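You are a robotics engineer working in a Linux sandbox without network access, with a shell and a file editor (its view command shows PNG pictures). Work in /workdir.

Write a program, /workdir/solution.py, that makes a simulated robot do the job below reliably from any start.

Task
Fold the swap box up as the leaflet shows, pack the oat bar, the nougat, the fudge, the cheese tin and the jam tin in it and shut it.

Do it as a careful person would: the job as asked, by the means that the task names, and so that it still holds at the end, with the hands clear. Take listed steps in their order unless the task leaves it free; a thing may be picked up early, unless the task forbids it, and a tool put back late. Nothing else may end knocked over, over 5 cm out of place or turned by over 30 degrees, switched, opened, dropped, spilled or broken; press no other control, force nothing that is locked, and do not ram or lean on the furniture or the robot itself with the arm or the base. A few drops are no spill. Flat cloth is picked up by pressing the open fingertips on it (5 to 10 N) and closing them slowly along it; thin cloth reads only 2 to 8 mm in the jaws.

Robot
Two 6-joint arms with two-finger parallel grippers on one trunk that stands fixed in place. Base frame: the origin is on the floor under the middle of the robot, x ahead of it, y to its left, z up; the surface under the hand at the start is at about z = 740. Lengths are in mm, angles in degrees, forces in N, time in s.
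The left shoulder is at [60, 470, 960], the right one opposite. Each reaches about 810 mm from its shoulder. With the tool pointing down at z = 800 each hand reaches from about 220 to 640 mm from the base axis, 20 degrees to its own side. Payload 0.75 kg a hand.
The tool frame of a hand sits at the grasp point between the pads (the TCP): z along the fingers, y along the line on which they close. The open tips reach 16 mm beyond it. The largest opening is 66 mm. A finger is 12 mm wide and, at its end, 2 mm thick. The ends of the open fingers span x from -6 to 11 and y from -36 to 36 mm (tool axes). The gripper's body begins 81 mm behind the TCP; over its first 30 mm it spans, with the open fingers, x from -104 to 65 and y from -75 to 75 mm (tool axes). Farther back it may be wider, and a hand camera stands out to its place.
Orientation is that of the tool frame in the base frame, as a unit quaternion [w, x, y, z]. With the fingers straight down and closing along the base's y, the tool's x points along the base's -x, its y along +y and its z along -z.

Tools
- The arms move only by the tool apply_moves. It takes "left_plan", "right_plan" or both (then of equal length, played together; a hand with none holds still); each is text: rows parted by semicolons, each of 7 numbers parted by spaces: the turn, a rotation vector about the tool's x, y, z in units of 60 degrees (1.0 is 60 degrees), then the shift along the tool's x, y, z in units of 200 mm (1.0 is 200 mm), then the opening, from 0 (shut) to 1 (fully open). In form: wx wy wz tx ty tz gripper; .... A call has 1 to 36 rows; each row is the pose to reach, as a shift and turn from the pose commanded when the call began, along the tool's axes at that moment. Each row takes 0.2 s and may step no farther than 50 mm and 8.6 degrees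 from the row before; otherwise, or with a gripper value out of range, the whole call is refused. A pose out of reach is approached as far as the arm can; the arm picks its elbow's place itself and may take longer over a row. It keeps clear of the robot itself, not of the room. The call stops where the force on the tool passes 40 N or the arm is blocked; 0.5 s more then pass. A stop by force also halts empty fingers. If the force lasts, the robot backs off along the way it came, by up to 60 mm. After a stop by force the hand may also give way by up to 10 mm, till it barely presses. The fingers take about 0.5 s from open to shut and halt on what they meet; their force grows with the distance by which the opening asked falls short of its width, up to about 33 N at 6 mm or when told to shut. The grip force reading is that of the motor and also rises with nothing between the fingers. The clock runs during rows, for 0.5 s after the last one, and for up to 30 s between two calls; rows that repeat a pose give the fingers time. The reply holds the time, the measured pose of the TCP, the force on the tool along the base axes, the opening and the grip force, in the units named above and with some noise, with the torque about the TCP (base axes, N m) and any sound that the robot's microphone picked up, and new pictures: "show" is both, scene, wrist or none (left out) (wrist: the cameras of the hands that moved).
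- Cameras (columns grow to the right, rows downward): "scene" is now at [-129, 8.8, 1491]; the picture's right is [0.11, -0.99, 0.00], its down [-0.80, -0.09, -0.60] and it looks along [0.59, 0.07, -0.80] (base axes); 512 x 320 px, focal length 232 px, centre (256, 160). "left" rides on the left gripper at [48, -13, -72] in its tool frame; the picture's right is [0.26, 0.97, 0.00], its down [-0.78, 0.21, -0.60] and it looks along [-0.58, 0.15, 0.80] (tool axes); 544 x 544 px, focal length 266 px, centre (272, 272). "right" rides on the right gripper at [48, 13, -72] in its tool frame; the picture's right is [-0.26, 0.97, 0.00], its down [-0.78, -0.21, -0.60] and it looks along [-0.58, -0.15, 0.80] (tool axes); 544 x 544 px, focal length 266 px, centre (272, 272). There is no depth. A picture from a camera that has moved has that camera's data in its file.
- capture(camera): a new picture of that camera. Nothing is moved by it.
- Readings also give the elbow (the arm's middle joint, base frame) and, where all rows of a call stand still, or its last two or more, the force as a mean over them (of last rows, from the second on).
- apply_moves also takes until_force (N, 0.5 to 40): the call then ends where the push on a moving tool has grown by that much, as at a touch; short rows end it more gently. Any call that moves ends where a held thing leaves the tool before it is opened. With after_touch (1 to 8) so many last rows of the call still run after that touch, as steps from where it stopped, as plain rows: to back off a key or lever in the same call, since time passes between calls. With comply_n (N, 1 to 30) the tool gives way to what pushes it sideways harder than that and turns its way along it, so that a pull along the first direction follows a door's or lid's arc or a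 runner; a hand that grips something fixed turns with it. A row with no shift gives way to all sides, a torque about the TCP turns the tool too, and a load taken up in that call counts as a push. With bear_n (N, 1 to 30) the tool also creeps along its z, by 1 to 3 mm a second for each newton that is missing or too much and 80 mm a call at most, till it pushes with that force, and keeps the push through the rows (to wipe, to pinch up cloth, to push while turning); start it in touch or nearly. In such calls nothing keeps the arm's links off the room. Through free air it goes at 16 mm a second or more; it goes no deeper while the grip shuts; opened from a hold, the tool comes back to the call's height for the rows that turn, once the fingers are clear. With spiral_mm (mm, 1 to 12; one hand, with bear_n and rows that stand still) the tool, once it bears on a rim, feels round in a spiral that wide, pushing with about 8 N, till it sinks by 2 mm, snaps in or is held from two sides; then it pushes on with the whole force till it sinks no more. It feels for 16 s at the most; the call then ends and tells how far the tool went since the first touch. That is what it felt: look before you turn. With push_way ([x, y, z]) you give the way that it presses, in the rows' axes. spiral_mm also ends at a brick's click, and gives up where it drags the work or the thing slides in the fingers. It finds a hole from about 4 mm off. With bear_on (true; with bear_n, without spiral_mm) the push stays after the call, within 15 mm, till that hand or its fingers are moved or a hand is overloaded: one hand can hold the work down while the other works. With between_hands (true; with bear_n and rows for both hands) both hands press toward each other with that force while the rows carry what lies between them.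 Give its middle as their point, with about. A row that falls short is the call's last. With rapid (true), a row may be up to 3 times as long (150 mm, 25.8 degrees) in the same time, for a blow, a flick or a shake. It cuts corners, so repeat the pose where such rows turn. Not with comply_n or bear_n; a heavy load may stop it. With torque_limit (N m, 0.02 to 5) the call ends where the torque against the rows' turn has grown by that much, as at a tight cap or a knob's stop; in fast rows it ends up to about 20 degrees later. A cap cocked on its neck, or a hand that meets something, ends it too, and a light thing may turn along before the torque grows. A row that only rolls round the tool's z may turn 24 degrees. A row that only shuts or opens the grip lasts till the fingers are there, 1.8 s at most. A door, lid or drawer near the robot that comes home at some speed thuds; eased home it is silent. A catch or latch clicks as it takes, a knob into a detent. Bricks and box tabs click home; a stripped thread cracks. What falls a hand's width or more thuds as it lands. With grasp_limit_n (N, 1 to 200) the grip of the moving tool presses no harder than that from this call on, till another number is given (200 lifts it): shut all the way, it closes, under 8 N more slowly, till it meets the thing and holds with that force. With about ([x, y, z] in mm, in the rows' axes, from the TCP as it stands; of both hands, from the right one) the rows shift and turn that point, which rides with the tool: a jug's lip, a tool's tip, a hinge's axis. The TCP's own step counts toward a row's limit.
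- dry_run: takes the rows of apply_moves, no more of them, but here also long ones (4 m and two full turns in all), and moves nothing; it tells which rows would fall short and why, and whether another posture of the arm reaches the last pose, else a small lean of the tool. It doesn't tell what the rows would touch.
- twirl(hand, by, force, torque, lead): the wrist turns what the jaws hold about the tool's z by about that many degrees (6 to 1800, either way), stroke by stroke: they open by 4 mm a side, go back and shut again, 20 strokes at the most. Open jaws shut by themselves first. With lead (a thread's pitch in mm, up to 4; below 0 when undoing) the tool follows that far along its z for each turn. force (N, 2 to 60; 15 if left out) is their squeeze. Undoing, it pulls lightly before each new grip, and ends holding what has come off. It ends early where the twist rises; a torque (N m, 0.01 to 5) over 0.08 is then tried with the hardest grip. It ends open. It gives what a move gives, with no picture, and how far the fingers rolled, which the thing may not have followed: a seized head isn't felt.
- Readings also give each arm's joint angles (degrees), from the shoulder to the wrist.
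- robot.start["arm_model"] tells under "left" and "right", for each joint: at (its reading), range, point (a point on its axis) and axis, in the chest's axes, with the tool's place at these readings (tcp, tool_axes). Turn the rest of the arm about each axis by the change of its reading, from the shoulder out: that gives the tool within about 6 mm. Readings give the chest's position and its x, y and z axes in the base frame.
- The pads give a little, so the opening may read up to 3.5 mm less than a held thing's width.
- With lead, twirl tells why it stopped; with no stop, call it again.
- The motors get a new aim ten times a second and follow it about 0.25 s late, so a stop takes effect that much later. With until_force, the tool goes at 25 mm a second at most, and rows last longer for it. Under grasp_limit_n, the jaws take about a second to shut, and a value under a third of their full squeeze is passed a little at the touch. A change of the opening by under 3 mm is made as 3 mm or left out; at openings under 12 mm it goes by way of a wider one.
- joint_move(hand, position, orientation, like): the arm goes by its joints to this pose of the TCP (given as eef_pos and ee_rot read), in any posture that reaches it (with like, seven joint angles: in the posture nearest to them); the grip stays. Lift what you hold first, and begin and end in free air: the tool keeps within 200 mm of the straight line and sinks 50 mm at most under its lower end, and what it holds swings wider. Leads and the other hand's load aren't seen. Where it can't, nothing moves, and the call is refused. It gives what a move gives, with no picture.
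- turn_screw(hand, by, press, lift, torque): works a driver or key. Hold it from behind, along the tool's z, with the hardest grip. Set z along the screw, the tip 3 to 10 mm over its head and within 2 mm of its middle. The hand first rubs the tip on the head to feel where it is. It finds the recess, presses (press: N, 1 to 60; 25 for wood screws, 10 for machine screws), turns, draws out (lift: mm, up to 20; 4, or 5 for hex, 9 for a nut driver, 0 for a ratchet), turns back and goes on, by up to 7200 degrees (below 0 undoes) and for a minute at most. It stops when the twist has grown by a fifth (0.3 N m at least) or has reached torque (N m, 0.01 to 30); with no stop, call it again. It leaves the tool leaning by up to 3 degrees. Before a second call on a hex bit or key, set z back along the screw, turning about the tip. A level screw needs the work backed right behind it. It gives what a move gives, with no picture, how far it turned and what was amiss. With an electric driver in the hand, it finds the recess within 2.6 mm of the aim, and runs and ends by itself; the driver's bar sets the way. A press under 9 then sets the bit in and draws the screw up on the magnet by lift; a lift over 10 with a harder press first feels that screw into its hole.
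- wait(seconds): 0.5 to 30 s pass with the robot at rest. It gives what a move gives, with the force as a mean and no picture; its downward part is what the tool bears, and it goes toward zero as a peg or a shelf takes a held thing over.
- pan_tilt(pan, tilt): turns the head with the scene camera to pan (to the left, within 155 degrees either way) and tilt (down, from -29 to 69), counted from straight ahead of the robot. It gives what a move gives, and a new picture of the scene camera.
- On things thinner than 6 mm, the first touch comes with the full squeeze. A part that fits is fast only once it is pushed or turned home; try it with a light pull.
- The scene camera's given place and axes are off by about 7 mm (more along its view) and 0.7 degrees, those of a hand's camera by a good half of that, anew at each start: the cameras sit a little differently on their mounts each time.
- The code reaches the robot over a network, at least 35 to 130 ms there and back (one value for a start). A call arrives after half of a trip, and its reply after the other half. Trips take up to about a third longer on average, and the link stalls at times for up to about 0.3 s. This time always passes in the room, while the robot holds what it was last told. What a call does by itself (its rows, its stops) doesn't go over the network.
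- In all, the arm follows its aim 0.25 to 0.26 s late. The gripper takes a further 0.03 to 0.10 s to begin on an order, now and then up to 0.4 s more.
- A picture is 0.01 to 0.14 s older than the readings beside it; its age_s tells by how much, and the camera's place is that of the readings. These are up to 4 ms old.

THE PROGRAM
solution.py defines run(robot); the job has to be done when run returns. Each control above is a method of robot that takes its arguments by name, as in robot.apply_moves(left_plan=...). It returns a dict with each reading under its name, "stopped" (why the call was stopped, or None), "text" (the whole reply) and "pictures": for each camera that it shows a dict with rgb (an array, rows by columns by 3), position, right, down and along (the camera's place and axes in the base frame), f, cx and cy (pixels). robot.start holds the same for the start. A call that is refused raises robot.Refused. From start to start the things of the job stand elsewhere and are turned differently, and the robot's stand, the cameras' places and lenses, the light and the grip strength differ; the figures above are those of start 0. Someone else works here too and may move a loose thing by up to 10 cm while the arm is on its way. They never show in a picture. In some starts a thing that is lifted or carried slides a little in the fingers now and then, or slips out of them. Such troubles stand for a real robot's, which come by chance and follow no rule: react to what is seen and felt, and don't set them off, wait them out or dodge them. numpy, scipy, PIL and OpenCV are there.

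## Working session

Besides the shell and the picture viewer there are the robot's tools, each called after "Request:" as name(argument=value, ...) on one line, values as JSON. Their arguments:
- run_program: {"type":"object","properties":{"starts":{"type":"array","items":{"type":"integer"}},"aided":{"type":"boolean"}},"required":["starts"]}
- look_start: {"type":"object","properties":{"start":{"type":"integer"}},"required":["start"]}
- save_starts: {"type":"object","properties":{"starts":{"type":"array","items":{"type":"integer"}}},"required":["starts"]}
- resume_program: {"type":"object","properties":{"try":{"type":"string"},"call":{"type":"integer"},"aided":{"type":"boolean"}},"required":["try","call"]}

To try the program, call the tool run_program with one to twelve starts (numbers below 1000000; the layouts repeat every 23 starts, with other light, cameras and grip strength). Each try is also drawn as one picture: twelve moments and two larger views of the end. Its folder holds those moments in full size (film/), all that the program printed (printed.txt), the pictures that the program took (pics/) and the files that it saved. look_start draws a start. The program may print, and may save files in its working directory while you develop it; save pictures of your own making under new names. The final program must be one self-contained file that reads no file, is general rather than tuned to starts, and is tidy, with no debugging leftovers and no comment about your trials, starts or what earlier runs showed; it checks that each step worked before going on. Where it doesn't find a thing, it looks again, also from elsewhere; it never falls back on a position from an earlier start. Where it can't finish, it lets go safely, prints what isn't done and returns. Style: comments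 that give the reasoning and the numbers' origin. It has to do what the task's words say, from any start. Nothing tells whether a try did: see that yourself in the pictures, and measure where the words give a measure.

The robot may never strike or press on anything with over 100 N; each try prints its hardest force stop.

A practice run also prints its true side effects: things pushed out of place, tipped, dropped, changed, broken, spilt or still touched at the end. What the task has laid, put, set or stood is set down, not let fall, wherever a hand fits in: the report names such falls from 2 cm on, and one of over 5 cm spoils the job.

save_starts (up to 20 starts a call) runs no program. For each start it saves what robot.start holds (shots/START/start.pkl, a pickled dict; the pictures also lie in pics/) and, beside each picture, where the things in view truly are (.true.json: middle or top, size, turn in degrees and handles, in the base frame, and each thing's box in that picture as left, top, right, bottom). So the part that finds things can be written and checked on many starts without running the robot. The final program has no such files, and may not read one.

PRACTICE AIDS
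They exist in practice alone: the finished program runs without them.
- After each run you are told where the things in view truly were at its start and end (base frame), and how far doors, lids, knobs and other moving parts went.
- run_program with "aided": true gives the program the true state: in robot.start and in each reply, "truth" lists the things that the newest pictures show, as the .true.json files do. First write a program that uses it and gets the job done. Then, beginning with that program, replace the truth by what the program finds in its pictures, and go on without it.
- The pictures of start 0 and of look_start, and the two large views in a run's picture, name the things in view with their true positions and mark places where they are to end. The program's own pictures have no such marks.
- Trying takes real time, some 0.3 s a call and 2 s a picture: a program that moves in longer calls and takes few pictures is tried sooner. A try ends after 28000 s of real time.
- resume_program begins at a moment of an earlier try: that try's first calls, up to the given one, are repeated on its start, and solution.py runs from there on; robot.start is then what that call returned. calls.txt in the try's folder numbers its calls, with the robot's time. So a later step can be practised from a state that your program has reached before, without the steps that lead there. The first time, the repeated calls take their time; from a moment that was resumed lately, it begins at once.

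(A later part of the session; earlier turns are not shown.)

```bash
cd /workdir; cat src/p2.py
```

```text
# ---------------------------------------------------------------- the box model

# The blank, in its own coordinates: u runs from the left side to the right side, v
# from the front wall to the lid. The figures are measured in pictures of it. A panel
# has its parent, a point on its hinge, the way it leads off that, and its outline.
Panel = namedtuple("Panel", "parent hinge outward outline")
CARD = 3.0
HALF_U, HALF_V = 101.5, 91.5    # from the base's middle to its hinges
WALL = 49.0
WALL_TOP = 7.0
EAR_V = 88.0                    # where the ears are hinged
LID = 172.3
WING_U = 96.0
LEFT, RIGHT, FRONT, BACK = -1, 1, -1, 1
NAME_U = {LEFT: "left", RIGHT: "right"}
NAME_V = {FRONT: "front", BACK: "back"}


def blank():
    def across(parent, *corners):
        v = corners[0][1]
        outline = list(corners) + [(-u, v) for u, v in corners[::-1]]
        return Panel(parent, (0, v), (0, np.sign(v)), outline)

    def beside(su, parent, hinge, outward, outline):
        return Panel(parent, (su * hinge[0], hinge[1]), (su * outward[0], outward[1]),
                     [(su * u, v) for u, v in outline])

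    panels = {"base": across(None, (101.5, -91.5), (101.5, 91.5))}
    for su, name in NAME_U.items():
        side = f"{name}_side"
        panels[side] = beside(su, "base", (101.5, 0), (1, 0), [
            (101.5, -88.5), (150.5, -88.5), (150.5, 88.5), (101.5, 88.5)])
        for sv, end in ((FRONT, -147), (BACK, 143.5)):
            panels[f"{name}_{NAME_V[sv]}_ear"] = beside(su, side, (125, sv * 88.5), (0, sv), [
                (104.5, sv * 88.5), (104.5, end), (138.5, end), (148.5, sv * 125),
                (148.5, sv * 88.5)])
    panels["front_wall"] = across("base", (103, -91.5), (103, -140.5))
    panels["wall_top"] = across("front_wall", (99, -140.5), (99, -147.4))
    panels["inner_wall"] = across("wall_top", (98, -147.4), (96, -193))
    panels["back_wall"] = across("base", (101.5, 91.5), (101.5, 140.7))
    panels["lid"] = across("back_wall", (97, 140.7), (97, 313))
    panels["flap"] = across("lid", (92, 313), (80, 355))
    for su, name in NAME_U.items():
        panels[f"{name}_wing"] = beside(su, "lid", (97, 230), (1, 0), [
            (97, 147), (107, 149.5), (117, 157), (126, 168), (133, 182), (137, 195),
            (137, 292), (97, 307)])
    return panels


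def outline_points(pitch=7):
    """Points round the panels: panel number, place, outward normal, and if on its hinge."""
    def along_hinge(panel, *ends):
        return panel.parent and norm((ends - np.array(panel.hinge)) @ panel.outward) < 0.1

    rows = []
    for number, (name, panel) in enumerate(PANELS.items()):
        corners = np.array(panel.outline, float)
        for a, b in zip(corners, np.roll(corners, -1, 0)):
            if any(child.parent == name and along_hinge(child, a, b) for child in PANELS.values()):
                continue
            out = unit((b - a)[::-1] * [1, -1])
            out *= np.sign(out @ (a - corners.mean(0)))
            count = max(1, int(norm(b - a) / pitch))
            rows += [(number, *(a + (b - a) * (k + 0.5) / count), *out, along_hinge(panel, a, b))
                     for k in range(count)]
    rows = np.array(rows)
    # The inner wall's two tabs stand out by the card's thickness.
    rows[(rows[:, 2] == -193) & (np.abs(np.abs(rows[:, 1]) - 55.5) < 17.5), 2] -= CARD
    return rows[:, 0].astype(int), rows[:, 1:3], rows[:, 3:5], rows[:, 5] > 0


def half_planes(outline):
    corners = np.array(outline, float)
    normals = (np.roll(corners, -1, 0) - corners)[:, ::-1] * [1, -1]
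    normals /= norm(normals)[:, None]
    normals *= np.sign(((corners - corners.mean(0)) * normals).sum(1))[:, None]
    return normals, (normals * corners).sum(1)


PANELS = blank()
NAMES = list(PANELS)
OWNER, RIM, RIM_OUT, CREASE = outline_points()
BOUNDS = [half_planes(panel.outline) for panel in PANELS.values()]
SLABS = [np.array([(u, v, z) for u, v in panel.outline for z in (-CARD / 2, CARD / 2)])
         for panel in PANELS.values()]
# A state of the box is its x, y and yaw, then the hinge angles (0 flat, 90 shut).
INDEX = {name: 3 + k for k, name in enumerate(NAMES[1:])}
STATE = 3 + len(INDEX)


class Box:
    """What is known of the box."""

    def __init__(self, state):
        self.state = np.array(state, float)
        self.origin = np.r_[state[:2], TABLE]
        self.yaw = state[2]
        self.axes = turned(Z * self.yaw)

    def __getitem__(self, hinge):
        return self.state[INDEX[hinge]]

    def bent(self, **angles):
        state = self.state.copy()
        state[[INDEX[hinge] for hinge in angles]] = list(angles.values())
        return Box(state)

    def placed(self, origin, yaw):
        return Box(np.r_[origin[:2], yaw, self.state[3:]])

    def way(self, u, v, z=0):
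        return self.axes @ [u, v, z]

    def point(self, u, v, z=0):
        return self.origin + self.way(u, v, z)

    def local(self, point):
        return (point - self.origin) @ self.axes

    def lid_frame(self, back_wall, lid):
        """The lid's hinge, the way along the lid and the normal of its inner face."""
        slope = back_wall + lid
        hinge = self.point(0, HALF_V + WALL * cos(back_wall), CARD / 2 + WALL * sin(back_wall))
        return hinge, self.way(0, cos(slope), sin(slope)), self.way(0, -sin(slope), cos(slope))


def panel_frames(state):
    """The axes and origin of each panel's middle plane."""
    axes, origins = [turned(Z * state[2])], [np.r_[state[:2], TABLE + CARD / 2]]
    for name, k in INDEX.items():
        parent, (u, v), (out_u, out_v), _ = PANELS[name]
        parent, hinge = NAMES.index(parent), np.array([u, v, 0])
        fold = turned([out_v * state[k], -out_u * state[k], 0])
        axes.append(axes[parent] @ fold)
        origins.append(axes[parent] @ (hinge - fold @ hinge) + origins[parent])
    return np.array(axes), np.array(origins)


def in_room(frames, index, local):
    """Where outline points are, given their places in their own panels."""
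    axes, origins = frames
    return np.einsum("nij,nj->ni", axes[OWNER[index]], local) + origins[OWNER[index]]


def hits(frames, eye, points, grow=0):
    """Where rays from eye meet each panel: 1 at their point, inf if they miss it."""
    found = []
    for axes, origin, (normals, limits) in zip(*frames, BOUNDS):
        start, ray = (eye - origin) @ axes, (points - eye) @ axes
        far = -start[2] / (ray[:, 2] + 1e-9)
        outside = ((start[:2] + ray[:, :2] * far[:, None]) @ normals.T - limits).max(1)
        found.append(np.where((far > 0) & (outside < grow), far, np.inf))
    return np.array(found)


def hanging_on(hinges):
    """Which outline points move with these hinges."""
    moving = set()
    for name, panel in PANELS.items():
        if name in hinges or panel.parent in moving:
            moving.add(name)
    return np.isin(OWNER, [NAMES.index(name) for name in moving])


# ------------------------------------------------------------------ the cameras

# Hue is (ln red/green, ln green/blue): shade doesn't change it, and a colour cast
# only shifts it. Card differs from the table along TAN.
TAN = np.array([0.6, 0.8], np.float32)
NOT_TAN = np.array([0.8, -0.6], np.float32)
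Edges = namedtuple("Edges", "index local pixel normal backed scale")


class Lens:
    """What is learnt about one camera.

    The scene camera's errors are a shift and a turn. A hand camera's are its arm's
    six joint offsets, the shift of the arm's foot, and the shift and turn of its
    mount. spread is their likely size, from the robot's description.
    """

    def __init__(self, name):
        self.name = name
        self.spread = np.array([6, 6, 6, 0.8, 0.8, 0.8] if name == "scene" else
                               [1, 0.5, 0.7, 2.5, 2.5, 2.5, 6, 6, 2, 3, 3, 4, 0.4, 0.4, 0.4])
        self.forget()

    def forget(self):
        self.errors = np.zeros(len(self.spread))
        self.card = self.table = None       # their hues in this camera


class View:
    """A picture, where it was taken from, and which of its pixels show card.

    slack is the small shift and turn by which this one picture may be off its
    camera's calibration. It is widest for a hand that is bent by pressing.
    """

    def __init__(self, lens, picture, q=None, pressing=False):
        self.lens, self.q = lens, q
        self.focus = picture["f"]
        self.centre = np.array([picture["cx"], picture["cy"]]) - 0.5
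        self.given = (np.array(picture["position"], float),
                      np.c_[picture["right"], picture["down"], picture["along"]])
        self.slack = np.zeros(6)
        self.spread = np.repeat((0.7, 0.05) if q is None else
                                (2.5, 1) if pressing else (1, 0.25), 3)
        self.seen = self.met = 0
        self.apply_errors()
        image = np.log(cv2.GaussianBlur(picture["rgb"].astype(np.float32), (0, 0), 0.7) + 4)
        self.light, self.hue = image.mean(2), image[..., :2] - image[..., 1:]
        if lens.card is None:
            self.learn_hues()
        self.sort_pixels()

    def apply_errors(self):
        """Place the camera, and note how its place follows from each of the errors."""
        errors, (p, R) = self.lens.errors, self.given
        if self.q is None:
            self.eye = self.pivot = p + errors[:3]
            self.axes, self.effect = turned(errors[3:]) @ R, np.eye(6)
            return
        hand, degree = self.lens.name, np.pi / 180
        read_p, read_R = forward(hand, self.q)
        true_p, true_R = forward(hand, self.q + errors[:6])
        self.pivot = true_p + errors[6:9]
        self.eye = self.pivot + true_R @ (read_R.T @ (p - read_p) + errors[9:12])
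        self.axes = true_R @ turned(errors[12:]) @ read_R.T @ R
        joints = jacobian(hand, self.q + errors[:6])
        joints[:3] *= 1000 * degree
        lever = np.cross(np.eye(3), self.eye - self.pivot) @ true_R * degree
        mount = np.block([[true_R, lever], [np.zeros((3, 3)), true_R]])
        self.effect = np.c_[joints, np.eye(6)[:, :3], mount]

    def camera(self, nudge=0):
        slack = self.slack + nudge
        turn = turned(slack[3:])
        return self.pivot + turn @ (self.eye - self.pivot) + slack[:3], turn @ self.axes

    def project(self, points, nudge=0):
        eye, axes = self.camera(nudge)
        ray = (points - eye) @ axes
        return self.centre + self.focus * ray[..., :2] / np.maximum(ray[..., 2:], 1)

    @staticmethod
    def sample(image, pixels):
        """The image's values at an array of pixels, 0 outside it."""
        pixels = pixels.astype(np.float32)
        return cv2.remap(image, pixels[..., 0], pixels[..., 1], cv2.INTER_LINEAR)

    def learn_hues(self):
        """In front of the robot, all that isn't dark is either card or table."""
        pixels = self.project(grid((410, 125, TABLE), (160, 275), 5))[None]
        hue, light = self.sample(self.hue, pixels)[0], self.sample(self.light, pixels)[0]
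        hue = hue[light > np.percentile(light, 90) - 0.9]
        tan = hue @ TAN > np.percentile(hue @ TAN, (8, 92)).mean()
        if tan.all() or not tan.any():
            raise Trouble("the blank isn't in view")
        self.lens.card, self.lens.table = np.median(hue[tan], 0), np.median(hue[~tan], 0)

    def sort_pixels(self):
        """card is 1 on card. free is 0 on the dark arms, which may hide anything."""
        off = self.hue - self.lens.card
        tan = off @ TAN / ((self.lens.card - self.lens.table) @ TAN)    # -1 on the table
        card = (np.clip(1 + tan, 0, 1) * np.clip(3 - 2.5 * tan, 0, 1)
                * np.clip(2 - np.abs(off @ NOT_TAN) / 0.1, 0, 1))
        sure = card > 0.85
        usual = np.percentile(self.light[sure], 60) if sure.any() else self.light.mean()
        self.card = (card * np.clip((self.light - usual + 1.3) / 0.3, 0, 1)).astype(np.float32)
        dark = ((self.card < 0.6) & (self.light < usual - 0.2)).astype(np.uint8)
        dark = cv2.morphologyEx(dark, cv2.MORPH_OPEN, np.ones((4, 4)))
        self.free = 1 - cv2.dilate(dark, np.ones((5, 5))).astype(np.float32)
        self.vote = (2 * self.card - 1) * self.free

    def cover(self, frames):
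        """The pixels of card less those of table that the model covers."""
        mask = np.zeros(self.vote[::2, ::2].shape, np.uint8)
        eye, axes = self.camera()
        for panel_axes, origin, slab in zip(*frames, SLABS):
            corners = slab @ panel_axes.T + origin
            if ((corners - eye) @ axes[:, 2]).min() > 15:
                pixels = np.round(self.project(corners) * 8).astype(np.int32)
                cv2.fillConvexPoly(mask, cv2.convexHull(pixels), 1, shift=4)
        return 4 * (mask * self.vote[::2, ::2]).sum()

    def edges(self, frames, pick=True, cropped=True):
        """The outline points that the box doesn't hide from this camera.

        backed are those with more of the box behind them; scale is in mm a pixel.
        """
        index = np.flatnonzero(pick & (OWNER >= 0))
        eye, camera_axes = self.camera()
        axes = frames[0][OWNER[index]]
        out, up = np.einsum("nij,nj->ni", axes[:, :, :2], RIM_OUT[index]), axes[:, :, 2]
        # Of the card's two faces, take the one whose edge makes the outline.
        local = np.c_[RIM[index], np.zeros(len(index))]
        sight = in_room(frames, index, local) - eye
        far_edge = np.where(CREASE[index], 1, np.sign((sight * out).sum(1)))
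        local[:, 2] = -CARD / 2 * np.sign((sight * up).sum(1)) * far_edge
        points = in_room(frames, index, local)
        pixel, depth = self.project(points), (points - eye) @ camera_axes[:, 2]
        along = self.project(points + np.cross(up, out)) - pixel
        normal = along[:, ::-1] * [1, -1] / (norm(along)[:, None] + 1e-9)
        normal *= np.sign((normal * (self.project(points + out) - pixel)).sum(1))[:, None]

        nearest = hits(frames, eye, points, grow=1)
        nearest[OWNER[index], np.arange(len(index))] = np.inf
        scale = depth / self.focus
        shown = (depth > 20) & (nearest.min(0) > 1 - 5 / norm(sight))
        shown &= norm(along) * scale > 0.25         # not seen end on
        if cropped:
            shown &= (np.abs(pixel - self.centre) < self.centre).all(1)
        beyond = np.c_[(pixel + 3 * normal - self.centre) / self.focus, np.ones(len(index))]
        backed = np.isfinite(hits(frames, eye, eye + beyond @ camera_axes.T)).any(0)
        shown &= ~(backed & CREASE[index])          # a crease shows only against the table
        return Edges(*(a[shown] for a in (index, local, pixel, normal, backed, scale)))

    def response(self, edges, reach):
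        """Edge strength (0 to 1) within reach pixels of each point, and where it counts.

        An edge against the table is a step in hue, one against card a step in light.
        """
        steps = np.arange(-reach - 2, reach + 3)[:, None]
        line = edges.pixel[:, None] + edges.normal[:, None] * steps
        aside = (edges.normal[:, ::-1] * [1.5, -1.5])[:, None]
        card, light, free = (np.mean([self.sample(image, line + k * aside) for k in (-1, 0, 1)], 0)
                             for image in (self.card, self.light, self.free))

        def fall(a):
            return (a[:, :-4] + a[:, 1:-3] - a[:, 3:-1] - a[:, 4:]) / 2

        outer = np.clip(fall(card) / 0.8, 0, 1)
        inner = np.tanh(np.abs(fall(light)) / 0.2) * np.minimum(card[:, :-4], card[:, 4:])
        clear = np.minimum(free[:, :-4], free[:, 4:]) > 0.9
        return np.where(edges.backed[:, None], inner, outer) * clear, clear


def grid(middle, half, pitch):
    """Points on a level grid that reaches half to either side of middle."""
    x, y = (np.arange(-h, h + 0.1, pitch) for h in half)
    return np.stack(np.meshgrid(x, y, 0), -1).reshape(-1, 3) + middle


# ------------------------------------------------------------- finding the box

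def find(view, state, span=140, swing=45):
    """Search widely for the place with card inside the outline and table outside."""
    frames = panel_frames(state)
    edges = view.edges(frames, cropped=False)
    outer = np.flatnonzero(~edges.backed)[::2]
    if len(outer) == 0:
        return state
    middle = np.r_[state[:2], 0]
    points = in_room(frames, edges.index[outer], edges.local[outer]) - middle
    places = grid(middle, (span, span), 8)
    reach = 12 / np.median(edges.scale)
    vote = cv2.GaussianBlur(view.vote, (0, 0), reach / 2)
    out = edges.normal[outer] * reach
    turns, marks = np.arange(-swing, swing + 1, 3.0), []
    for turn in turns:
        pixels = view.project(points @ turned(Z * turn).T + places[:, None])
        marks.append((view.sample(vote, pixels - out) - view.sample(vote, pixels + out)).mean(1))
    turn, place = np.unravel_index(np.argmax(marks), (len(turns), len(places)))
    return np.r_[places[place, :2], state[2] + turns[turn], state[3:]]


def match_edges(view, edges, reach):
    """For each point: the way (mm) to the best edge near it, its weight and its noise.

    The view also notes how much of the outer outline is seen, and how much is met.
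    """
    wide = int(np.clip(round(reach / np.median(edges.scale)), 2, 40))
    strength, clear = view.response(edges, wide)
    # Card against card is faint, and trusted only once the fit is close.
    strength[edges.backed] *= 0.6 if reach <= 8 else 0
    steps = np.arange(-wide, wide + 1)
    best = (strength * np.exp(-0.5 * (steps / wide) ** 2))[:, 1:-1].argmax(1) + 1
    before, peak, after = (strength[np.arange(len(best)), best + k] for k in (-1, 0, 1))
    fine = np.clip((after - before) / (2 * np.maximum(2 * peak - before - after, 1e-3)), -1, 1)
    miss = (steps[best] + fine) * edges.scale
    noise = np.hypot(0.6 * edges.scale, np.where(edges.backed, 1.5, 0.6))
    seen = ~edges.backed & clear[:, wide]
    view.seen = seen.sum()
    view.met = (seen & (peak > 0.2) & (np.abs(miss) < 2 + noise)).sum()
    return miss, (peak > 0.2) * peak / (2 * noise) ** 2, noise


def fit(views, start, spread, reaches=(16, 12, 8, 5, 3, 3), pick=True, lenses=()):
    """Pull the model's edges onto the pictures' by robust least squares.

    The unknowns are the parts of the state that have a spread, each view's slack and
    the errors of the given lenses. Each round looks for edges within its reach (mm).
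    """
    state, free = np.array(start, float), np.flatnonzero(spread)
    spreads = [spread[free]] + [v.spread for v in views] + [lens.spread for lens in lenses]
    ends = np.cumsum([len(part) for part in spreads])
    column = dict(zip([*views, *lenses], map(slice, ends, ends[1:])))
    prior, nudge = 1 / np.concatenate(spreads) ** 2, 0.01

    for reach in reaches:
        frames = panel_frames(state)
        nudged = [panel_frames(state + nudge * np.eye(STATE)[k]) for k in free]
        rows = [np.zeros((0, len(prior) + 3))]
        for view in views:
            edges = view.edges(frames, pick)
            view.seen = view.met = 0
            if len(edges.index) < 3:
                continue
            points = in_room(frames, *edges[:2])
            pixels = [view.project(in_room(other, *edges[:2])) for other in nudged]
            pixels += [view.project(points, nudge * way) for way in np.eye(6)]
            rates = (((pixels - edges.pixel) * edges.normal).sum(2) * edges.scale / nudge).T
            J = np.zeros((len(points), len(prior)))
            J[:, :len(free)], J[:, column[view]] = rates[:, :-6], rates[:, -6:]
            if view.lens in column:
                J[:, column[view.lens]] = rates[:, -6:] @ view.effect
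            rows.append(np.c_[(J, *match_edges(view, edges, reach))])
        rows = np.concatenate(rows)
        J, (miss, weight, noise) = rows[:, :-3], rows[:, -3:].T
        so_far = np.concatenate([(state - start)[free]] + [v.slack for v in views]
                                + [lens.errors for lens in lenses])
        step = np.zeros(len(prior))
        for allowed in reach / np.arange(1, 5):
            misfit = (miss - J @ step) / np.maximum(allowed, 1.5 * noise)
            weighted = J.T * weight / (1 + misfit ** 2) ** 2
            step = np.linalg.solve(weighted @ J + np.diag(prior), weighted @ miss - prior * so_far)
        state[free] += step[:len(free)]
        for lens in lenses:
            lens.errors = lens.errors + step[column[lens]]
        for view in views:
            view.slack = view.slack + step[column[view]]
            view.apply_errors()
    return state


def agreement(views):
    """The share of the outline that the last fit has met; little seen counts as poor."""
    return sum(view.met for view in views) / max(60, sum(view.seen for view in views))


def likeness(views, state, pick):
    """How well a state explains the pictures, in units of about one edge point."""
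    frames, mark = panel_frames(state), 0
    # Over the box, the lid's edges line up with the walls' and prove nothing.
    pick = pick & (state[INDEX["back_wall"]] < 75)
    for view in views:
        scale = norm(view.eye - frames[1][0]) / view.focus
        trust = min(1, 1.5 / scale)         # a far camera blurs what it sees
        mark += trust * view.cover(frames) * scale ** 2 / 150
        edges = view.edges(frames, pick)
        if len(edges.index):
            strength, clear = view.response(edges, 2)
            strength = (strength * [0.6, 0.9, 1, 0.9, 0.6]).max(1)
            mark += trust * ((strength - np.where(edges.backed, 0.25, 0.3)) * clear[:, 2]).sum()
    return mark


def sweep(views, state, hinge):
    """Try a hinge through its whole range. It takes clear evidence to leave the start."""
    low = -60 if hinge.endswith("ear") else -10 if hinge in ("wall_top", "lid") else 0
    angles = np.arange(low, 111, 2.5)
    states = np.tile(state, (len(angles), 1))
    states[:, INDEX[hinge]] = angles
    pick = hanging_on([hinge])
    marks = [likeness(views, other, pick) for other in states]
    return states[np.argmax(marks + 4 * np.exp(-0.5 * ((angles - state[INDEX[hinge]]) / 8) ** 2))]


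def measure(views, box, expected):
    """The box as the pictures show it, after work on the expected hinges.

    Hinges in a row hide each other's errors, so they are searched twice: from where
    the work should have left them, and from where they were before it.
    """
    for view in views:
        view.slack = np.zeros(6)
    spread = np.r_[10, 10, 3, np.zeros(len(INDEX))]
    box = Box(fit(views, box.state, spread, pick=~hanging_on(expected)))
    hoped = box.bent(**expected).state
    starts = [hoped]
    if len(expected) > 1 and np.abs(hoped - box.state).max() > 15:
        starts.append(box.state)
    for hinge in expected:
        starts = [sweep(views, state, hinge) for state in starts]
        spread[INDEX[hinge]] = 3
    marks = [likeness(views, state, hanging_on(expected)) for state in starts]
    best = starts[-1] if marks[-1] > marks[0] + 4 else starts[0]
    return Box(fit(views, best, spread, (4, 3, 3)))


# ----------------------------------------------------------- finding the things

# size: the top's length and width. hue: relative to the table's. grip: a force that
# doesn't dent it (food dents from 7 N on). slot: its place (u, v) in the box.
# The bars go side by side at the back and the tins in front of them, which leaves
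# 15 mm along the sides for the wings and 10 mm along the front for the flap.
Thing = namedtuple("Thing", "name size hue grip slot")
Sighting = namedtuple("Sighting", "top heading mark")
THINGS = [Thing("oat bar", (92, 34), (-0.10, 0.37), 5, (-57, 35)),
          Thing("nougat", (80, 32), (0.73, 0.14), 5, (57, 36)),
          Thing("fudge", (70, 40), (0.01, 0.05), 5, (0, 42)),
          Thing("cheese tin", (52, 52), (0.17, 0.80), 10, (-45, -44)),
          Thing("jam tin", (52, 52), (-0.02, -0.07), 10, (45, -44))]
THING_HEIGHT = 18.0     # all five, to within a millimetre


def is_tin(thing):
    return thing.size[0] == thing.size[1]


def top_outline(thing, heading):
    """Points round a thing's top, from its middle, and their outward normals."""
    length, width = np.array(thing.size) / 2
    if is_tin(thing):
        # What stands out is the label, inside a rim 2 mm wide.
        normals = np.array([(cos(a), sin(a), 0) for a in range(0, 360, 18)])
        return normals * (width - 2), normals
    rows = [(k * length, t * width, 0, k, 0, 0) for k in (-1, 1) for t in np.linspace(-.75, .75, 4)]
    rows += [(t * length, k * width, 0, 0, k, 0) for k in (-1, 1) for t in np.linspace(-.9, .9, 6)]
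    return [part @ turned(Z * heading).T for part in np.hsplit(np.array(rows), 2)]


def sight(view, thing, middle, half):
    """The best place for a thing's top within half of middle, with a mark up to 1.

    Just inside its outline a top has the thing's hue. Across the outline that hue
    ends, or the light falls: side faces and the shade round them are darker. The
    mark is the share of the outline at which this holds.
    """
    hue = np.array(thing.hue, np.float32)
    tone = np.dstack([view.light, view.hue - view.lens.table]).astype(np.float32)
    # Sheen and shade make a hue paler or deeper, but hardly change it otherwise.
    off = (tone[..., 1:] - hue) @ np.c_[unit(hue), unit(hue)[::-1] * [1, -1]]
    like = np.exp(-0.5 * norm(off / (0.03 + np.array([0.4, 0.15]) * norm(hue))) ** 2)
    like = like.astype(np.float32)
    heading = 90
    for pitch, swing, turn, gap in ((4, 90, 7.5, 3.5), (1, 6, 1.5, 2)):
        places = grid(middle, half, pitch)
        if pitch > 1:       # leave out the places that have nothing of that hue
            near = view.sample(cv2.blur(like, (15, 15)), view.project(places)[:, None])[:, 0]
            places = places[near >= min(0.1, near.max())]
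        headings = heading + (np.zeros(1) if is_tin(thing) else np.arange(-swing, swing + 1, turn))
        marks = []
        for candidate in headings:
            points, normals = top_outline(thing, candidate)
            inside, outside = (view.project(places[:, None] + points + normals * k * gap)
                               for k in (-1, 1))
            beyond = view.sample(tone, outside)
            fall = view.sample(tone, inside) - beyond
            step = np.maximum(fall[..., 0] / 0.12, fall[..., 1:] @ hue / (hue @ hue / 4 + 0.01))
            marks.append((view.sample(like, inside) * np.tanh(step) * (beyond[..., 0] > 0)).mean(1))
        turn, place = np.unravel_index(np.argmax(marks), (len(headings), len(places)))
        middle, heading, half = places[place], headings[turn], (5, 5)
    return Sighting(middle, heading, np.max(marks))
```

```bash
cd /workdir; cat src/p3.py
```

```text
# --------------------------------------------------------------------- the job

# Where a hand holds the box down with its shut fingertips, and how it leans there.
# Each spot is over 12 mm from any crease, whose groove would grip the tips, and each
# lean keeps that hand out of the way of the one that works.
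Spot = namedtuple("Spot", "hand u v lean")
DRAG = Spot("left", 0, 60, (25, -60, 0))
SWING = Spot("left", 50, 175, (0, -40, 0))
PIVOT = Spot("right", 0, -58, (32, 75, 0))
HOLD_SIDE = {su: Spot("right", -8 * su, -58, (40, 90, 70 * su)) for su in (LEFT, RIGHT)}
HOLD_EAR = {(LEFT, BACK): HOLD_SIDE[LEFT],
            (LEFT, FRONT): Spot("right", 58, -128, (37, 88, 167)),
            (RIGHT, BACK): Spot("right", 0, -58, (40, 90, -70)),
            (RIGHT, FRONT): Spot("right", -63, -128, (30, 96, 114))}
HOLD_FRONT = Spot("left", 5, 15, (30, -92, -50))
HOLD_LID = Spot("right", 0, 45, (32, 75, 0))

# Where the box is put for each kind of work, so that both hands reach it, stay off
# the robot's deck, and keep clear of the things and of the rig on the left.
AT_SIDE = {LEFT: (412, 128), RIGHT: (362, 132)}
AT_EARS = {LEFT: (412, 128), RIGHT: (338, 160)}
AT_FRONT, AT_LOCK = (338, 155), (335, 92)
AT_LID = {LEFT: (430, 48), RIGHT: (400, 50)}
AT_PACK = (336, 50)
YAW = 2.0

# Where a hand's camera looks at the box from: its aim (u, v), height and lean.
Stand = namedtuple("Stand", "hand u v height lean")
ABOVE = {su: Stand("left", 35 * su, 0, 340, (12, 0, 0)) for su in (LEFT, 0, RIGHT)}
FROM_FRONT = Stand("right", 0, -130, 260, (25, 90, 0))
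OVER_LID = Stand("left", 0, 190, 420, (15, -20, 0))

# Hand poses (x, y, height, tilt, heading, roll) for the calibration. Each has the
# blank in view wherever it lies, and together they turn every joint widely.
CALIBRATION = {
    "left": [(430, 70, 210, 35, -130, 140), (280, 40, 140, 25, 60, 80),
             (320, 250, 160, 35, 150, -170), (340, 220, 160, 40, -70, -80),
             (490, -20, 140, 40, -50, 90), (390, 190, 150, 35, 80, -110),
             (300, 140, 160, 35, 170, -20), (310, 30, 170, 35, -30, -150)],
    "right": [(390, -110, 170, 30, -60, 100), (280, 120, 140, 40, 10, 140),
              (520, -90, 220, 25, 60, -80), (310, 160, 160, 40, 90, -60),
              (420, -110, 210, 40, 0, -110), (300, -100, 140, 35, 170, 110),
              (370, -110, 130, 35, 90, 130), (380, -100, 120, 35, 180, -80)]}
PARKED = {"left": (370, 330, 1040), "right": (370, -220, 900)}


class Hands:
    """Looking at the box, getting about it, holding it and shifting it."""

    def __init__(self, robot):
        self.link = Link(robot)
        self.scene = Lens("scene")
        self.arms = {hand: Arm(self.link, hand, Lens(hand)) for hand in SIDE}
        self.left, self.right = self.arms.values()
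        self.left.other, self.right.other = self.right, self.left
        self.box = None
        self.expected = {}      # hinges worked on since the last look, and their due angles

    # Looking

    def view(self, arm=None):
        if arm is None:
            return View(self.scene, self.link.picture("scene"))
        return View(arm.lens, self.link.picture(arm.hand), arm.q, arm.pressing)

    def calibrate(self):
        """Find the blank, and from many views of it the errors of arms and cameras."""
        to_table = np.array([410, 20, TABLE]) - self.link.robot.start["pictures"]["scene"]["position"]
        self.link.call("pan_tilt", pan=bearing(*to_table[:2]),
                       tilt=min(69, bearing(norm(to_table[:2]), -to_table[2])))
        self.park(self.right)
        self.park(self.left)
        lenses = [self.scene, self.left.lens, self.right.lens]
        views = [self.view()]
        for arm in self.arms.values():
            for x, y, height, *lean in CALIBRATION[arm.hand]:
                arm.jump(Pose(np.array([x, y, TABLE + height]), leaning(*lean), OPEN))
                arm.go(STAY)
                views.append(self.view(arm))
            self.park(arm)
        # Anywhere in front of the robot will do as a start: the search is wide.
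        flat, spread = np.r_[390, 65, 8, np.zeros(len(INDEX))], np.r_[30, 30, 10, np.zeros(len(INDEX))]
        before, after = (fit([view], find(view, flat, span=184), spread)
                         for view in (views[0], self.view()))
        state = fit(views, after, spread, (40, 40, 25, 16, 8, 5, 3, 3), lenses=lenses)
        # If someone has moved the blank meanwhile, the views don't belong together.
        if norm(before - after) < 5 and agreement(views) > 0.8:
            self.box = Box(state)
        else:
            for lens in lenses:
                lens.forget()
        for arm in self.arms.values():
            arm.want = arm.pose._replace(w=arm.want.w)

    def aim_camera(self, arm, target, height, lean):
        """Put a hand's camera over target, where its open fingers don't hide that."""
        axes = leaning(*lean)
        ray = axes @ unit([-0.2, 0, 1])
        camera = axes @ [48, -13 * SIDE[arm.hand], -72]
        self.reach(arm, Pose(target + ray * height / ray[2] - camera, axes, OPEN))
        arm.go(STAY)

    def look(self, stand=None):
        """Measure the box's place and the hinges that have been worked on."""
        if stand:
            self.aim_camera(self.arms[stand.hand], self.box.point(stand.u, stand.v), *stand[3:])
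        views = [self.view()]
        views += [self.view(arm) for arm in self.arms.values()
                  if stand and arm.hand == stand.hand or norm(arm.pose.p - self.box.origin) < 250]
        box = measure(views, self.box, self.expected)
        share = agreement(views)
        if share < 0.85:        # it may have been moved a long way
            found = Box(find(views[0], self.box.bent(**self.expected).state))
            other = measure(views, self.box.placed(found.origin, found.yaw), self.expected)
            if agreement(views) > share:
                box, share = other, agreement(views)
        if share < 0.6:
            raise Trouble("the box can't be made out")
        self.box, self.expected = box, {}

    def recover(self):
        """After trouble: get clear, and look until the box is found again."""
        self.back_off()
        if self.box is None:
            return
        for stand in (ABOVE[0], FROM_FRONT, OVER_LID):
            try:
                return self.look(stand)
            except Trouble:
                for arm in self.arms.values():
                    self.park(arm)
                self.expected = {hinge: self.box[hinge] for hinge in INDEX} | self.expected
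        raise Trouble("the box can't be found")

    # Getting about

    def travel_height(self, arm):
        """75 mm over the box. The right hand keeps away from a lid that lies back."""
        if self.box is None:
            return TABLE + 125
        top = 0
        for box in (self.box, self.box.bent(**self.expected)):
            if arm is self.left or box["back_wall"] > 35:
                corners = [slab @ axes.T + origin
                           for axes, origin, slab in zip(*panel_frames(box.state), SLABS)]
                top = max(top, np.concatenate(corners)[:, 2].max())
        return max(TABLE + 125, top + 75)

    def rise(self, arm):
        if arm.pressing:        # let the arm unbend first, or it would drag the box
            arm.go(Pose(arm.pose.p), STAY, STAY, STAY, load=0)
            arm.by(Z * 22, step=8)
            arm.take_height()
        climb = self.travel_height(arm) - arm.want.p[2]
        if climb > 5:
            arm.by(Z * climb, load=0)

    def reach(self, arm, pose):
        """Go up, across and down to pose. An idle hand that is in the way is parked."""
        self.rise(arm)
        over = moved(pose, Z * max(0, self.travel_height(arm) - pose.p[2]))
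        if not arm.other.pressing and arm.gap([over, pose]) < 100:
            self.park(arm.other)
        arm.jump(over)
        if over.p[2] > pose.p[2]:
            arm.go(pose)

    def park(self, arm):
        self.rise(arm)
        arm.jump(Pose(np.array(PARKED[arm.hand], float), leaning(0, 0), arm.want.w))

    def back_off(self):
        """Set down what is carried, let go and rise, the upper hand first."""
        for arm in sorted(self.arms.values(), key=lambda arm: -arm.pose.p[2]):
            for move in (self.set_down, self.withdraw, self.rise, self.rise):
                with suppress(Trouble):     # one way out may be barred, and the next open
                    move(arm)

    @staticmethod
    def set_down(arm):
        carrying, arm.carrying = arm.carrying, False
        if carrying:
            arm.land(3)

    def withdraw(self, arm):
        """Open the jaws if they may hold something, and draw them back off it."""
        if arm.pose.w > 0.8 and arm.tip()[2] < self.travel_height(arm) - 25:
            arm.go(Pose(arm.pose.p, w=min(OPEN, arm.pose.w + 20)), STAY, load=0)
            arm.by(-25 * arm.want.R[:, 2], step=8)

    # Holding and shifting the box

    def is_on(self, spot):
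        arm = self.arms[spot.hand]
        return (norm(arm.tip() - self.box.point(spot.u, spot.v, CARD)) < 12
                and norm(turn_of(arm.pose.R.T @ leaning(*spot.lean))) < 9)

    def touch(self, spot):
        """Set a hand's shut fingertips on a spot."""
        arm = self.arms[spot.hand]
        if not self.is_on(spot):
            self.reach(arm, tip_at(self.box.point(spot.u, spot.v, 14), leaning(*spot.lean)))
            arm.land(8)
        return arm

    def lies_at(self, place, within, skew=7):
        return norm(self.box.origin[:2] - place) < within and abs(self.box.yaw - YAW) < skew

    def brace(self, spot, stand, place=None):
        """Have the box at place, held down on spot, and seen since it was last touched."""
        holder = self.arms[spot.hand]
        for _ in range(4):
            if holder.pressing and self.is_on(spot) and (not place or self.lies_at(place, 18)):
                return
            if place:
                self.bring(place)
            self.rise(holder.other)
            # The folds push the box with up to 13 N, and pads grip card with about 0.8.
            self.touch(spot).bear(18, bear_on=True)
            self.look(stand)
        raise Trouble("the box can't be held")

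    def bring(self, place):
        """Turn and slide the open blank to place."""
        for _ in range(4):
            if abs(self.box.yaw - YAW) > 6:
                self.swing()
            elif not self.lies_at(place, 11):
                self.drag(place)

    def swing(self):
        """Turn the blank by its lid, about the right hand's fingertips."""
        self.rise(self.left)
        self.touch(PIVOT).bear(6, bear_on=True)
        arm = self.touch(SWING)
        for _ in range(4):
            angle = YAW - self.box.yaw
            if abs(angle) < 3:
                break
            angle += 2 * np.sign(angle)     # what the arm's give takes up
            pivot = self.right.tip()
            lever = level(arm.tip() - pivot)
            arm.go(*[Pose(arm.want.p + turned(Z * a) @ lever - lever)
                     for a in np.linspace(0, angle, int(abs(angle) / 1.5) + 2)[1:]],
                   load=unit(np.cross(Z, lever)) * 4 * np.sign(angle) - Z * 15)
            origin = pivot + turned(Z * angle) @ (self.box.origin - pivot)
            self.box = self.box.placed(origin, self.box.yaw + angle)
            self.look()
        self.rise(arm)

    def drag(self, place):
        """Slide the blank under the left fingertips, which grip it better than the table."""
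        self.rise(self.right)
        arm = self.touch(DRAG)
        for _ in range(2):
            shift = np.r_[place, TABLE] - self.box.origin
            if norm(shift) < 8:
                break
            arm.by(shift, load=unit(shift) * 4 - Z * 11, step=8)
            arm.go(load=-Z * 8)
            self.box = self.box.placed(place, self.box.yaw)
            self.look()
        self.rise(arm)

    def astride(self, z, tilt=0, v=-88, opening=0, u=0):
        """The right hand from above, with a finger on either side of the front wall."""
        axes = frame(self.box.way(0, sin(tilt), -cos(tilt)), self.box.way(0, 1))
        return tip_at(self.box.point(u, v, z), axes, opening)

    def pinch_wall(self, u=0):
        """Take the finished front wall, which is the box's one stiff handle."""
        self.rise(self.left)
        self.reach(self.right, self.astride(20, opening=28, u=u))
        self.right.grip(0)
        if not 5 < self.right.pose.w < 14:      # it reads about 9 mm
            raise Trouble("the front wall isn't in the jaws")

    def release_wall(self):
        self.right.go(load=0)
        self.right.grip(26)
        self.rise(self.right)

    def carry(self, place):
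        """Slide the box by its front wall."""
        for _ in range(3):
            if self.lies_at(place, 12, skew=5):
                return
            self.pinch_wall()
            self.box = self.box.placed(place, YAW)
            self.right.go(self.astride(21), step=10, turn=2)
            self.release_wall()
            self.look(OVER_LID)
        if not self.lies_at(place, 20):
            raise Trouble("the box won't go to its place")


class Section:
    """The upright plane across a hinge, in which one finger of an open hand works.

    d leads out from the hinge along the flat panel, z up, and t along the hinge, away
    from the arm. The hand leans that way by lean, which lengthens its reach.
    """

    def __init__(self, box, arm, hinge, outward, finger, lean=0):
        self.arm, self.finger, self.lean = arm, finger, lean
        self.origin, self.out = box.point(*hinge), box.way(*outward)
        along = np.cross(self.out, Z)
        self.along = along * np.sign(along @ (self.origin - SHOULDER[arm.hand]))
        self.axes = frame(self.along * sin(lean) - Z * cos(lean), self.out * finger)

    def pose(self, d, z, tilt=8, opening=OPEN, t=0):
        point = self.origin + self.out * d + Z * z + self.along * t
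        return tip_at(point, turned(np.cross(Z, self.out) * tilt) @ self.axes, opening, self.finger)

    def tip(self):
        """The fingertip's d, z and t."""
        return np.array([self.out, Z, self.along]) @ (self.arm.tip(self.finger) - self.origin)
```

```bash
cd /workdir; sed -n 1,340p src/p4.py
```

```text
# A crease resists with about 0.31 N m. It springs all the way back from the first 16
# degrees, and keeps 0.59 of what it is bent beyond them. So a panel that is to stand
# square by itself has to be bent to about 165 degrees.
CREASE_TORQUE = 310.0   # N mm


class Job(Hands):
    """The leaflet's steps. Each method named in steps makes one try and looks at the result."""

    def __init__(self, robot):
        super().__init__(robot)
        self.finished = set()   # hinges felt to have gone all the way, and packed things
        self.sightings = {}

    def steps(self):
        """What is to be done, in order: its name, its test, and one try at it."""
        def over(hinge, angle, felt=False):
            return lambda: self.box[hinge] > angle and (not felt or hinge in self.finished)

        yield "finding the blank", lambda: self.box is not None, self.calibrate
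        for su in (RIGHT, LEFT):
            name = f"{NAME_U[su]}_side"
            # From a side that leans out farther, the ears would bar the inner wall.
            yield name, over(name, 79), partial(self.side, su)
        for su, sv in product((LEFT, RIGHT), (BACK, FRONT)):
            name = f"{NAME_U[su]}_{NAME_V[sv]}_ear"
            yield name, over(name, 80, felt=True), partial(self.ear, su, sv)
        yield "front wall", over("front_wall", 27), self.front_wall
        yield "inner wall", self.is_locked, self.inner_wall
        yield "back wall", over("back_wall", 18), self.back_wall
        for su in (RIGHT, LEFT):
            name = f"{NAME_U[su]}_wing"
            yield name, over(name, 75, felt=True), partial(self.wing, su)
        yield "flap", over("flap", 35), self.flap
        for thing in THINGS:
            yield (f"packing the {thing.name}", partial(self.finished.__contains__, thing.name),
                   partial(self.pack, thing))
        yield "shutting the lid", self.is_shut, self.shut

    def achieve(self, done, attempt, tries=8):
        troubled = False
        for tried in range(tries + 1):
            try:
                if troubled:
                    self.recover()
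                    troubled = False
                if done():
                    return True
                if tried < tries:
                    attempt()
            except Trouble as trouble:
                print(f"Backing off: {trouble}")
                troubled = True
        return False

    def leave(self):
        """Let go, and take both hands well away from the box."""
        self.back_off()
        for arm in (self.right, self.left):
            try:
                self.park(arm)
            except Trouble as trouble:
                print(f"The {arm.hand} hand stays where it is: {trouble}")

    # The sides

    def side(self, su):
        name, arm = NAME_U[su], self.left
        self.brace(HOLD_SIDE[su], ABOVE[su], AT_SIDE[su])
        angle = self.box[f"{name}_side"]
        # The right side is the far one: there the hand leans out, and sags more.
        far = su == RIGHT
        if angle < 4:
            self.expected = {f"{name}_side": 8}
            section = Section(self.box, arm, (su * HALF_U, -15), (su, 0), -su, lean=20 * far)
            self.prise(section, WALL, push=13, lift=4 if far else 2)
        else:
            # Folded so far over, the side bends its ears back against the base.
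            self.expected = {f"{name}_side": 89, f"{name}_front_ear": -39, f"{name}_back_ear": -39}
            section = Section(self.box, arm, (su * HALF_U, 35), (su, 0), -su, lean=12 * far)
            self.fold_over(section, angle)
        self.look(ABOVE[su])

    def prise(self, section, length, push, lift=0):
        """Lift a flat panel by friction on its cut edge, so that it stays up by 8 degrees.

        No finger gets under card that lies flat, but one pushed against the edge
        carries it up along its arc, while the other hand takes that push.
        """
        arm, holder, out = section.arm, section.arm.other, section.out
        self.reach(arm, section.pose(length + 6, 12))
        arm.land(3)
        holder.bear(18, side=out * 3, settle=3, bear_on=True)
        arm.bear(5, section.pose(length - 1, section.tip()[1]), side=-out * 8, step=1.5, settle=4)
        # The tip has to leave the table slowly, or it jumps off the 3 mm edge.
        d, z, t = section.tip()
        arm.go(*[section.pose(d, z + up, t=t) for up in (0, 0, 0, .3, .6, .9, 1.2, 1.5, 2, 2.5, 3)],
               load=-out * 8)
        if push > 9:
            holder.bear(18, side=out * (push - 5), settle=3, bear_on=True)
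        arm.go(STAY, STAY, STAY, STAY, load=-out * push)
        d, _, t = section.tip()
        hinge, held = d - length, holder.tip()
        for first, last in ((5, 18), (20, 27), (28, 34)):
            # The upward force that, together with the push, makes the crease's torque.
            up = (CREASE_TORQUE / length - push * sin(0.9 * last)) / cos(0.9 * last)
            angles = np.linspace(first, last, int((last - first) * length / 90) + 2)
            arm.go(*[section.pose(hinge + length * cos(a), z + length * sin(a), t=t) for a in angles],
                   load=-out * push + Z * (up + lift))
            slid = (holder.tip() - held) @ out
            if norm(section.tip()[:2] - [hinge + slid, z]) < length - 9:
                break       # the tip is off the edge
        holder.bear(17, side=out * 3, settle=1, bear_on=True)
        arm.go(section.pose(length + 8, section.tip()[1] + 4), load=0, step=4)
        arm.go(section.pose(length + 8, 50))
        arm.take_height()
        holder.bear(17, Pose(holder.pose.p), settle=2, bear_on=True)

    def fold_over(self, section, start):
        """Get a finger under a lifted side, and fold that right over onto the base."""
        arm, holder, out = section.arm, section.arm.other, section.out
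        low = CARD / 2 + 5 * sin(section.lean)      # a leaning tip touches with its corner

        def behind(angle, radius, opening=30):
            return section.pose(radius * cos(angle) + CARD / 2 * sin(angle),
                                low + radius * sin(angle) - CARD / 2 * cos(angle), 0, opening)

        self.reach(arm, section.pose(WALL + 6, 12, 11))
        arm.land(3)
        table = section.tip()[1]
        holder.bear(18, side=out * 3, settle=2, bear_on=True)
        # At first the edge rides on the finger's face, with the tip this far below it.
        under = min(12, WALL * sin(start))
        arm.go(section.pose(WALL * cos(start), table + WALL * sin(start) - under + 1, 11),
               STAY, STAY, load=-out * 7, step=2 if start < 25 else 5)
        arm.go(*[section.pose(WALL * cos(a), table + WALL * sin(a) - np.interp(a, (30, 65), (under, 14)),
                              np.interp(a, (40, 75), (11, 0)))
                 for a in np.arange(min(start, 60) + 3, 66, 4)], load=-out * 7 + Z * 2)
        # The jaws close meanwhile, to keep the idle finger off the other hand.
        arm.go(behind(75, 35, OPEN), behind(90, 35, 55), behind(110, 37, 40), step=8, load=-out * 5)
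        arm.go(*[behind(a, 40) for a in (120, 130, 140, 150)], step=8, load=-out * 4 - Z * 10)
        for press, angle in ((16, 152), (21, 160), (25, 163)):
            arm.bear(press, Pose(np.r_[behind(angle, 42).p[:2], arm.want.p[2]]), step=3)
            d, z, _ = section.tip()
            if not 0 < bearing(d, z - low) < 158:
                break
        arm.bear(10, settle=4)
        arm.go(*[behind(a, 38) for a in np.linspace(163, 70, 6)], section.pose(30, 65, 0, 30),
               step=15, load=0)
        arm.take_height()
        holder.bear(17, Pose(holder.pose.p), settle=2, bear_on=True)

    # The ears and the wings. They hang on panels that give way to a push, so they are
    # first twisted in the jaws, and then squeezed flat against those panels.

    def ear(self, su, sv):
        side, name = f"{NAME_U[su]}_side", f"{NAME_U[su]}_{NAME_V[sv]}_ear"
        self.brace(HOLD_EAR[su, sv], ABOVE[su], AT_EARS[su])
        box = self.box
        if box[name] < 55:
            self.expected = {side: 87, name: 76}
            self.twist_ear(su, sv, box[name], box[side])
        else:
            self.expected = {side: 87, name: 93}
            self.squeeze(name, box.point(su * HALF_U, sv * EAR_V, 48), Z, box.way(0, sv),
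                         box.way(-su, 0), radius=34, start=72)
        self.look(ABOVE[su])

    def twist_ear(self, su, sv, start, side):
        arm = self.left

        def pinch(angle, opening=0, up=0, side=87):
            # 30 mm out from the hinge, which leans with the side; the pads are 35 mm up.
            u = HALF_U + 35 * cos(side) / sin(side) - 30 * sin(angle)
            roll = max(angle, -20)      # as far as the tool can roll
            axes = frame(-Z, self.box.way(su * sv * cos(roll), sin(roll)))
            return tip_at(self.box.point(su * u, sv * (EAR_V + 30 * cos(angle)), 25 + up),
                          axes, opening)

        self.reach(arm, pinch(start, 36, 35, side))
        arm.go(pinch(start, 36, 0, side), step=12)
        self.pinch_card(arm)
        angles = np.linspace(start, 162, int((162 - start) / 6.5))[1:]
        # An ear that is bent back scrapes on the card below it: carry it a little high.
        arm.go(*[pinch(a, up=3) for a in angles if a < 45], turn=8.2, load=Z * 2)
        arm.go(*[pinch(a) for a in angles if a >= 45], turn=8.2, load=0)
        arm.go(*[pinch(a) for a in np.linspace(162, 92, 10)[1:]], pinch(90, 24), STAY,
               pinch(90, 24, 35), pinch(90, 24, 70), turn=8.2)

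    @staticmethod
    def pinch_card(arm):
        arm.grip(0)
        if not 0.8 < arm.pose.w < 6:        # one layer reads about 2 mm
            raise Trouble("no card is in the jaws")

    def best_roll(self, arm, path):
        """The jaws work either way round: choose the way with the most room."""
        def margin(roll):
            rolled = [Pose(p, R @ roll, w) for p, R, w in path]
            body = min((middles[10:, 2] - radii[10:]).min()
                       for middles, radii in (spheres(arm.hand, pose) for pose in rolled))
            return min(arm.room(rolled), arm.gap(rolled), body - TABLE - 50)

        return max((np.eye(3), turned(Z * 180)), key=margin)

    def squeeze(self, name, end, toward, flat, inward, radius, start, lean=0, offset=0, aside=0):
        """Catch a half folded tab and its panel between the fingers, and shut them.

        end is the end of the hinge and toward leads along that to the hand. The tab
        points along flat at 0 degrees and along inward at 90. Fingertips are given in
        these two directions, the one behind the panel first. The hand leans inward by
        lean, works offset farther in, and comes and goes by way of aside.
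        """
        arm, roll = self.left, np.eye(3)

        def fingers(back, front, up=-28, opening=None, leant=1, out=0, shift=offset):
            back, front = (end + toward * up + flat * (a + out) + inward * (b + shift)
                           for a, b in (back, front))
            axes = frame(inward * sin(lean * leant) - toward * cos(lean * leant), front - back)
            return tip_at((back + front) / 2, axes @ roll,
                          min(OPEN, norm(front - back)) if opening is None else opening)

        def on_tab(angle):
            return radius * cos(angle) + CARD * sin(angle), radius * sin(angle) - CARD * cos(angle)

        edge, panel = on_tab(start)[0], (-radius, -CARD)
        first, last = ((-10, -32), (edge + 20, radius - 7)), (panel, (-radius, 15))
        roll = self.best_roll(arm, [fingers(*first, out=aside), fingers(*last)])
        self.reach(arm, fingers(*first, 45, OPEN, out=aside, shift=0))
        arm.go(fingers(*first, opening=OPEN, out=aside, shift=0),
               fingers(*first, opening=OPEN, shift=0), step=15)
        arm.go(fingers((-14, -5), (edge + 18, radius - 3)), step=6, turn=5)
        arm.drive(fingers((-20, -5), on_tab(92)), fingers(panel, on_tab(125), leant=0.5),
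                  step=6, turn=5, within=5, most=8)
        arm.go(fingers(panel, on_tab(145), opening=0, leant=0), fingers(*last, opening=0, leant=0),
               STAY, STAY, STAY, load=0, grasp_limit_n=200)
        if 2.5 < arm.pose.w < 9:            # two layers read 3 to 6 mm
            self.finished.add(name)
        wide = partial(fingers, (0, -30), (0, 36), leant=0, shift=0)
        arm.go(fingers(*last, opening=30, leant=0), wide(), wide(out=aside), wide(55, out=aside),
               step=15)

    def wing(self, su):
        name, arm = f"{NAME_U[su]}_wing", self.left
        self.carry(AT_LID[su])
        self.brace(HOLD_LID, OVER_LID)
        box = self.box
        hinge, along, inward = box.lid_frame(box["back_wall"], box["lid"])
        flat, roll = box.way(su, 0), np.eye(3)
        hinge = hinge + flat * WING_U

        def pinch(angle, opening=0, up=152):
            point = hinge + along * up + (flat * cos(angle) + inward * sin(angle)) * 26
            return tip_at(point, frame(-along, flat * sin(angle) - inward * cos(angle)) @ roll, opening)

        start = box[name]
        self.expected = {"back_wall": box["back_wall"], name: 60 if start < 40 else 92}
        if start < 40:
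            roll = self.best_roll(arm, [pinch(a) for a in np.linspace(start, 125, 5)])
            self.reach(arm, pinch(start, OPEN, 215))
            arm.go(pinch(start, OPEN), step=15)
            self.pinch_card(arm)
            arm.go(*[pinch(a) for a in np.linspace(start, 125, 18)[1:]], turn=8.2)
            arm.go(*[pinch(a) for a in np.linspace(125, 70, 8)[1:]], pinch(70, 30), STAY,
                   pinch(70, 30, 235), turn=8.2)
        else:       # the flap is in the way from above, so the hand comes in from the side
            self.squeeze(name, hinge + along * 170, along, flat, inward, radius=25, start=60,
                         lean=3, offset=10, aside=24)
        self.look(OVER_LID)

    # The front wall

    def before_front(self, d, z, opening, tilt, finger=-1):
        """The right hand with a fingertip d before the front hinge. Finger -1 is the outer one."""
        axes = self.astride(0, tilt).R
        return tip_at(self.box.point(0, -HALF_V - d, z), axes, opening, finger)

    def front_wall(self):
        """Bend the front wall up, with the wall top and the inner wall still in line with it."""
        arm, length = self.right, 101.5
        self.brace(HOLD_FRONT, FROM_FRONT, AT_FRONT)
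        if self.box["front_wall"] < 4:
            self.expected = {"front_wall": 9}
            self.prise(Section(self.box, arm, (0, -HALF_V), (0, -1), -1), length, push=8)
        else:
            self.expected = {"front_wall": 33}
            fork = partial(self.before_front, opening=50, tilt=42)
            self.reach(arm, fork(length + 10, 14))
            arm.land(3)
            table = self.box.local(arm.tip(-1))[2]
            arm.go(fork(length + 10, table + 1), fork(96, table + 1), fork(90, table + 6),
                   load=self.box.way(0, 2), step=5)
            # The finger slides in toward the hinge as it rises, to bend that crease alone.
            arm.go(*[fork(r * cos(a), r * sin(a)) for a, r in
                     ((15, 86), (30, 78), (45, 62), (60, 46), (72, 42), (82, 42))], step=8)
            arm.go(fork(35, 30), fork(95, 30), fork(130, 60), load=0, step=15)
            arm.take_height()
        self.look(FROM_FRONT)

    def is_locked(self):
        return self.link.clicks >= 2 and self.box["front_wall"] > 80

    def inner_wall(self):
        """Roll the inner wall over the ears, until both its tabs click into the base."""
        arm = self.right
        self.brace(HOLD_FRONT, FROM_FRONT, AT_LOCK)
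        wall, top, inner = (self.box[hinge] for hinge in ("front_wall", "wall_top", "inner_wall"))
        self.expected = {"front_wall": 89, "wall_top": 82, "inner_wall": 97}
        if wall > 75 and top + inner > 140:
            self.reach(arm, self.astride(12, 0, -83, 36))
        else:
            self.roll_inner_wall(wall, top, wall + top + inner)
        arm.go(self.astride(12, 0, -81, 29), self.astride(5, 0, -81, 29), step=6, load=0)
        arm.land()
        arm.bear(3)
        # Squeezing the foot of the walls and rocking the hand works the tabs to their slots.
        z = self.box.local(arm.tip())[2] + 1
        arm.go(self.astride(z, -6, -84), STAY, STAY, STAY, load=0, grasp_limit_n=200)
        for tilt in (6, -10, 6, -10, 10, -12):
            if self.link.clicks < 2:
                arm.go(self.astride(z, tilt, -87), turn=4)
        arm.go(self.astride(z, 0, -87))
        arm.go(Pose(w=30), STAY, STAY, self.astride(66, 0, -87, 30))
        if self.link.clicks >= 2:
            # The inner wall is now out of sight, and holds ears and sides square.
            square = {hinge: 90 for hinge in INDEX if hinge.endswith(("side", "front_ear"))}
            self.box = self.box.bent(**self.expected, **square)
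            self.expected = {"front_wall": 89}
        self.look(FROM_FRONT)

    def roll_inner_wall(self, wall, top, slope):
        """The inner finger leads the inner wall round, and the outer one backs the front wall.

        slope is the inner wall's angle to the table. The ears stop the wall top at 97
        degrees and the sides stop the front wall at 90, so each crease bends in turn.
        """
        arm = self.right
```

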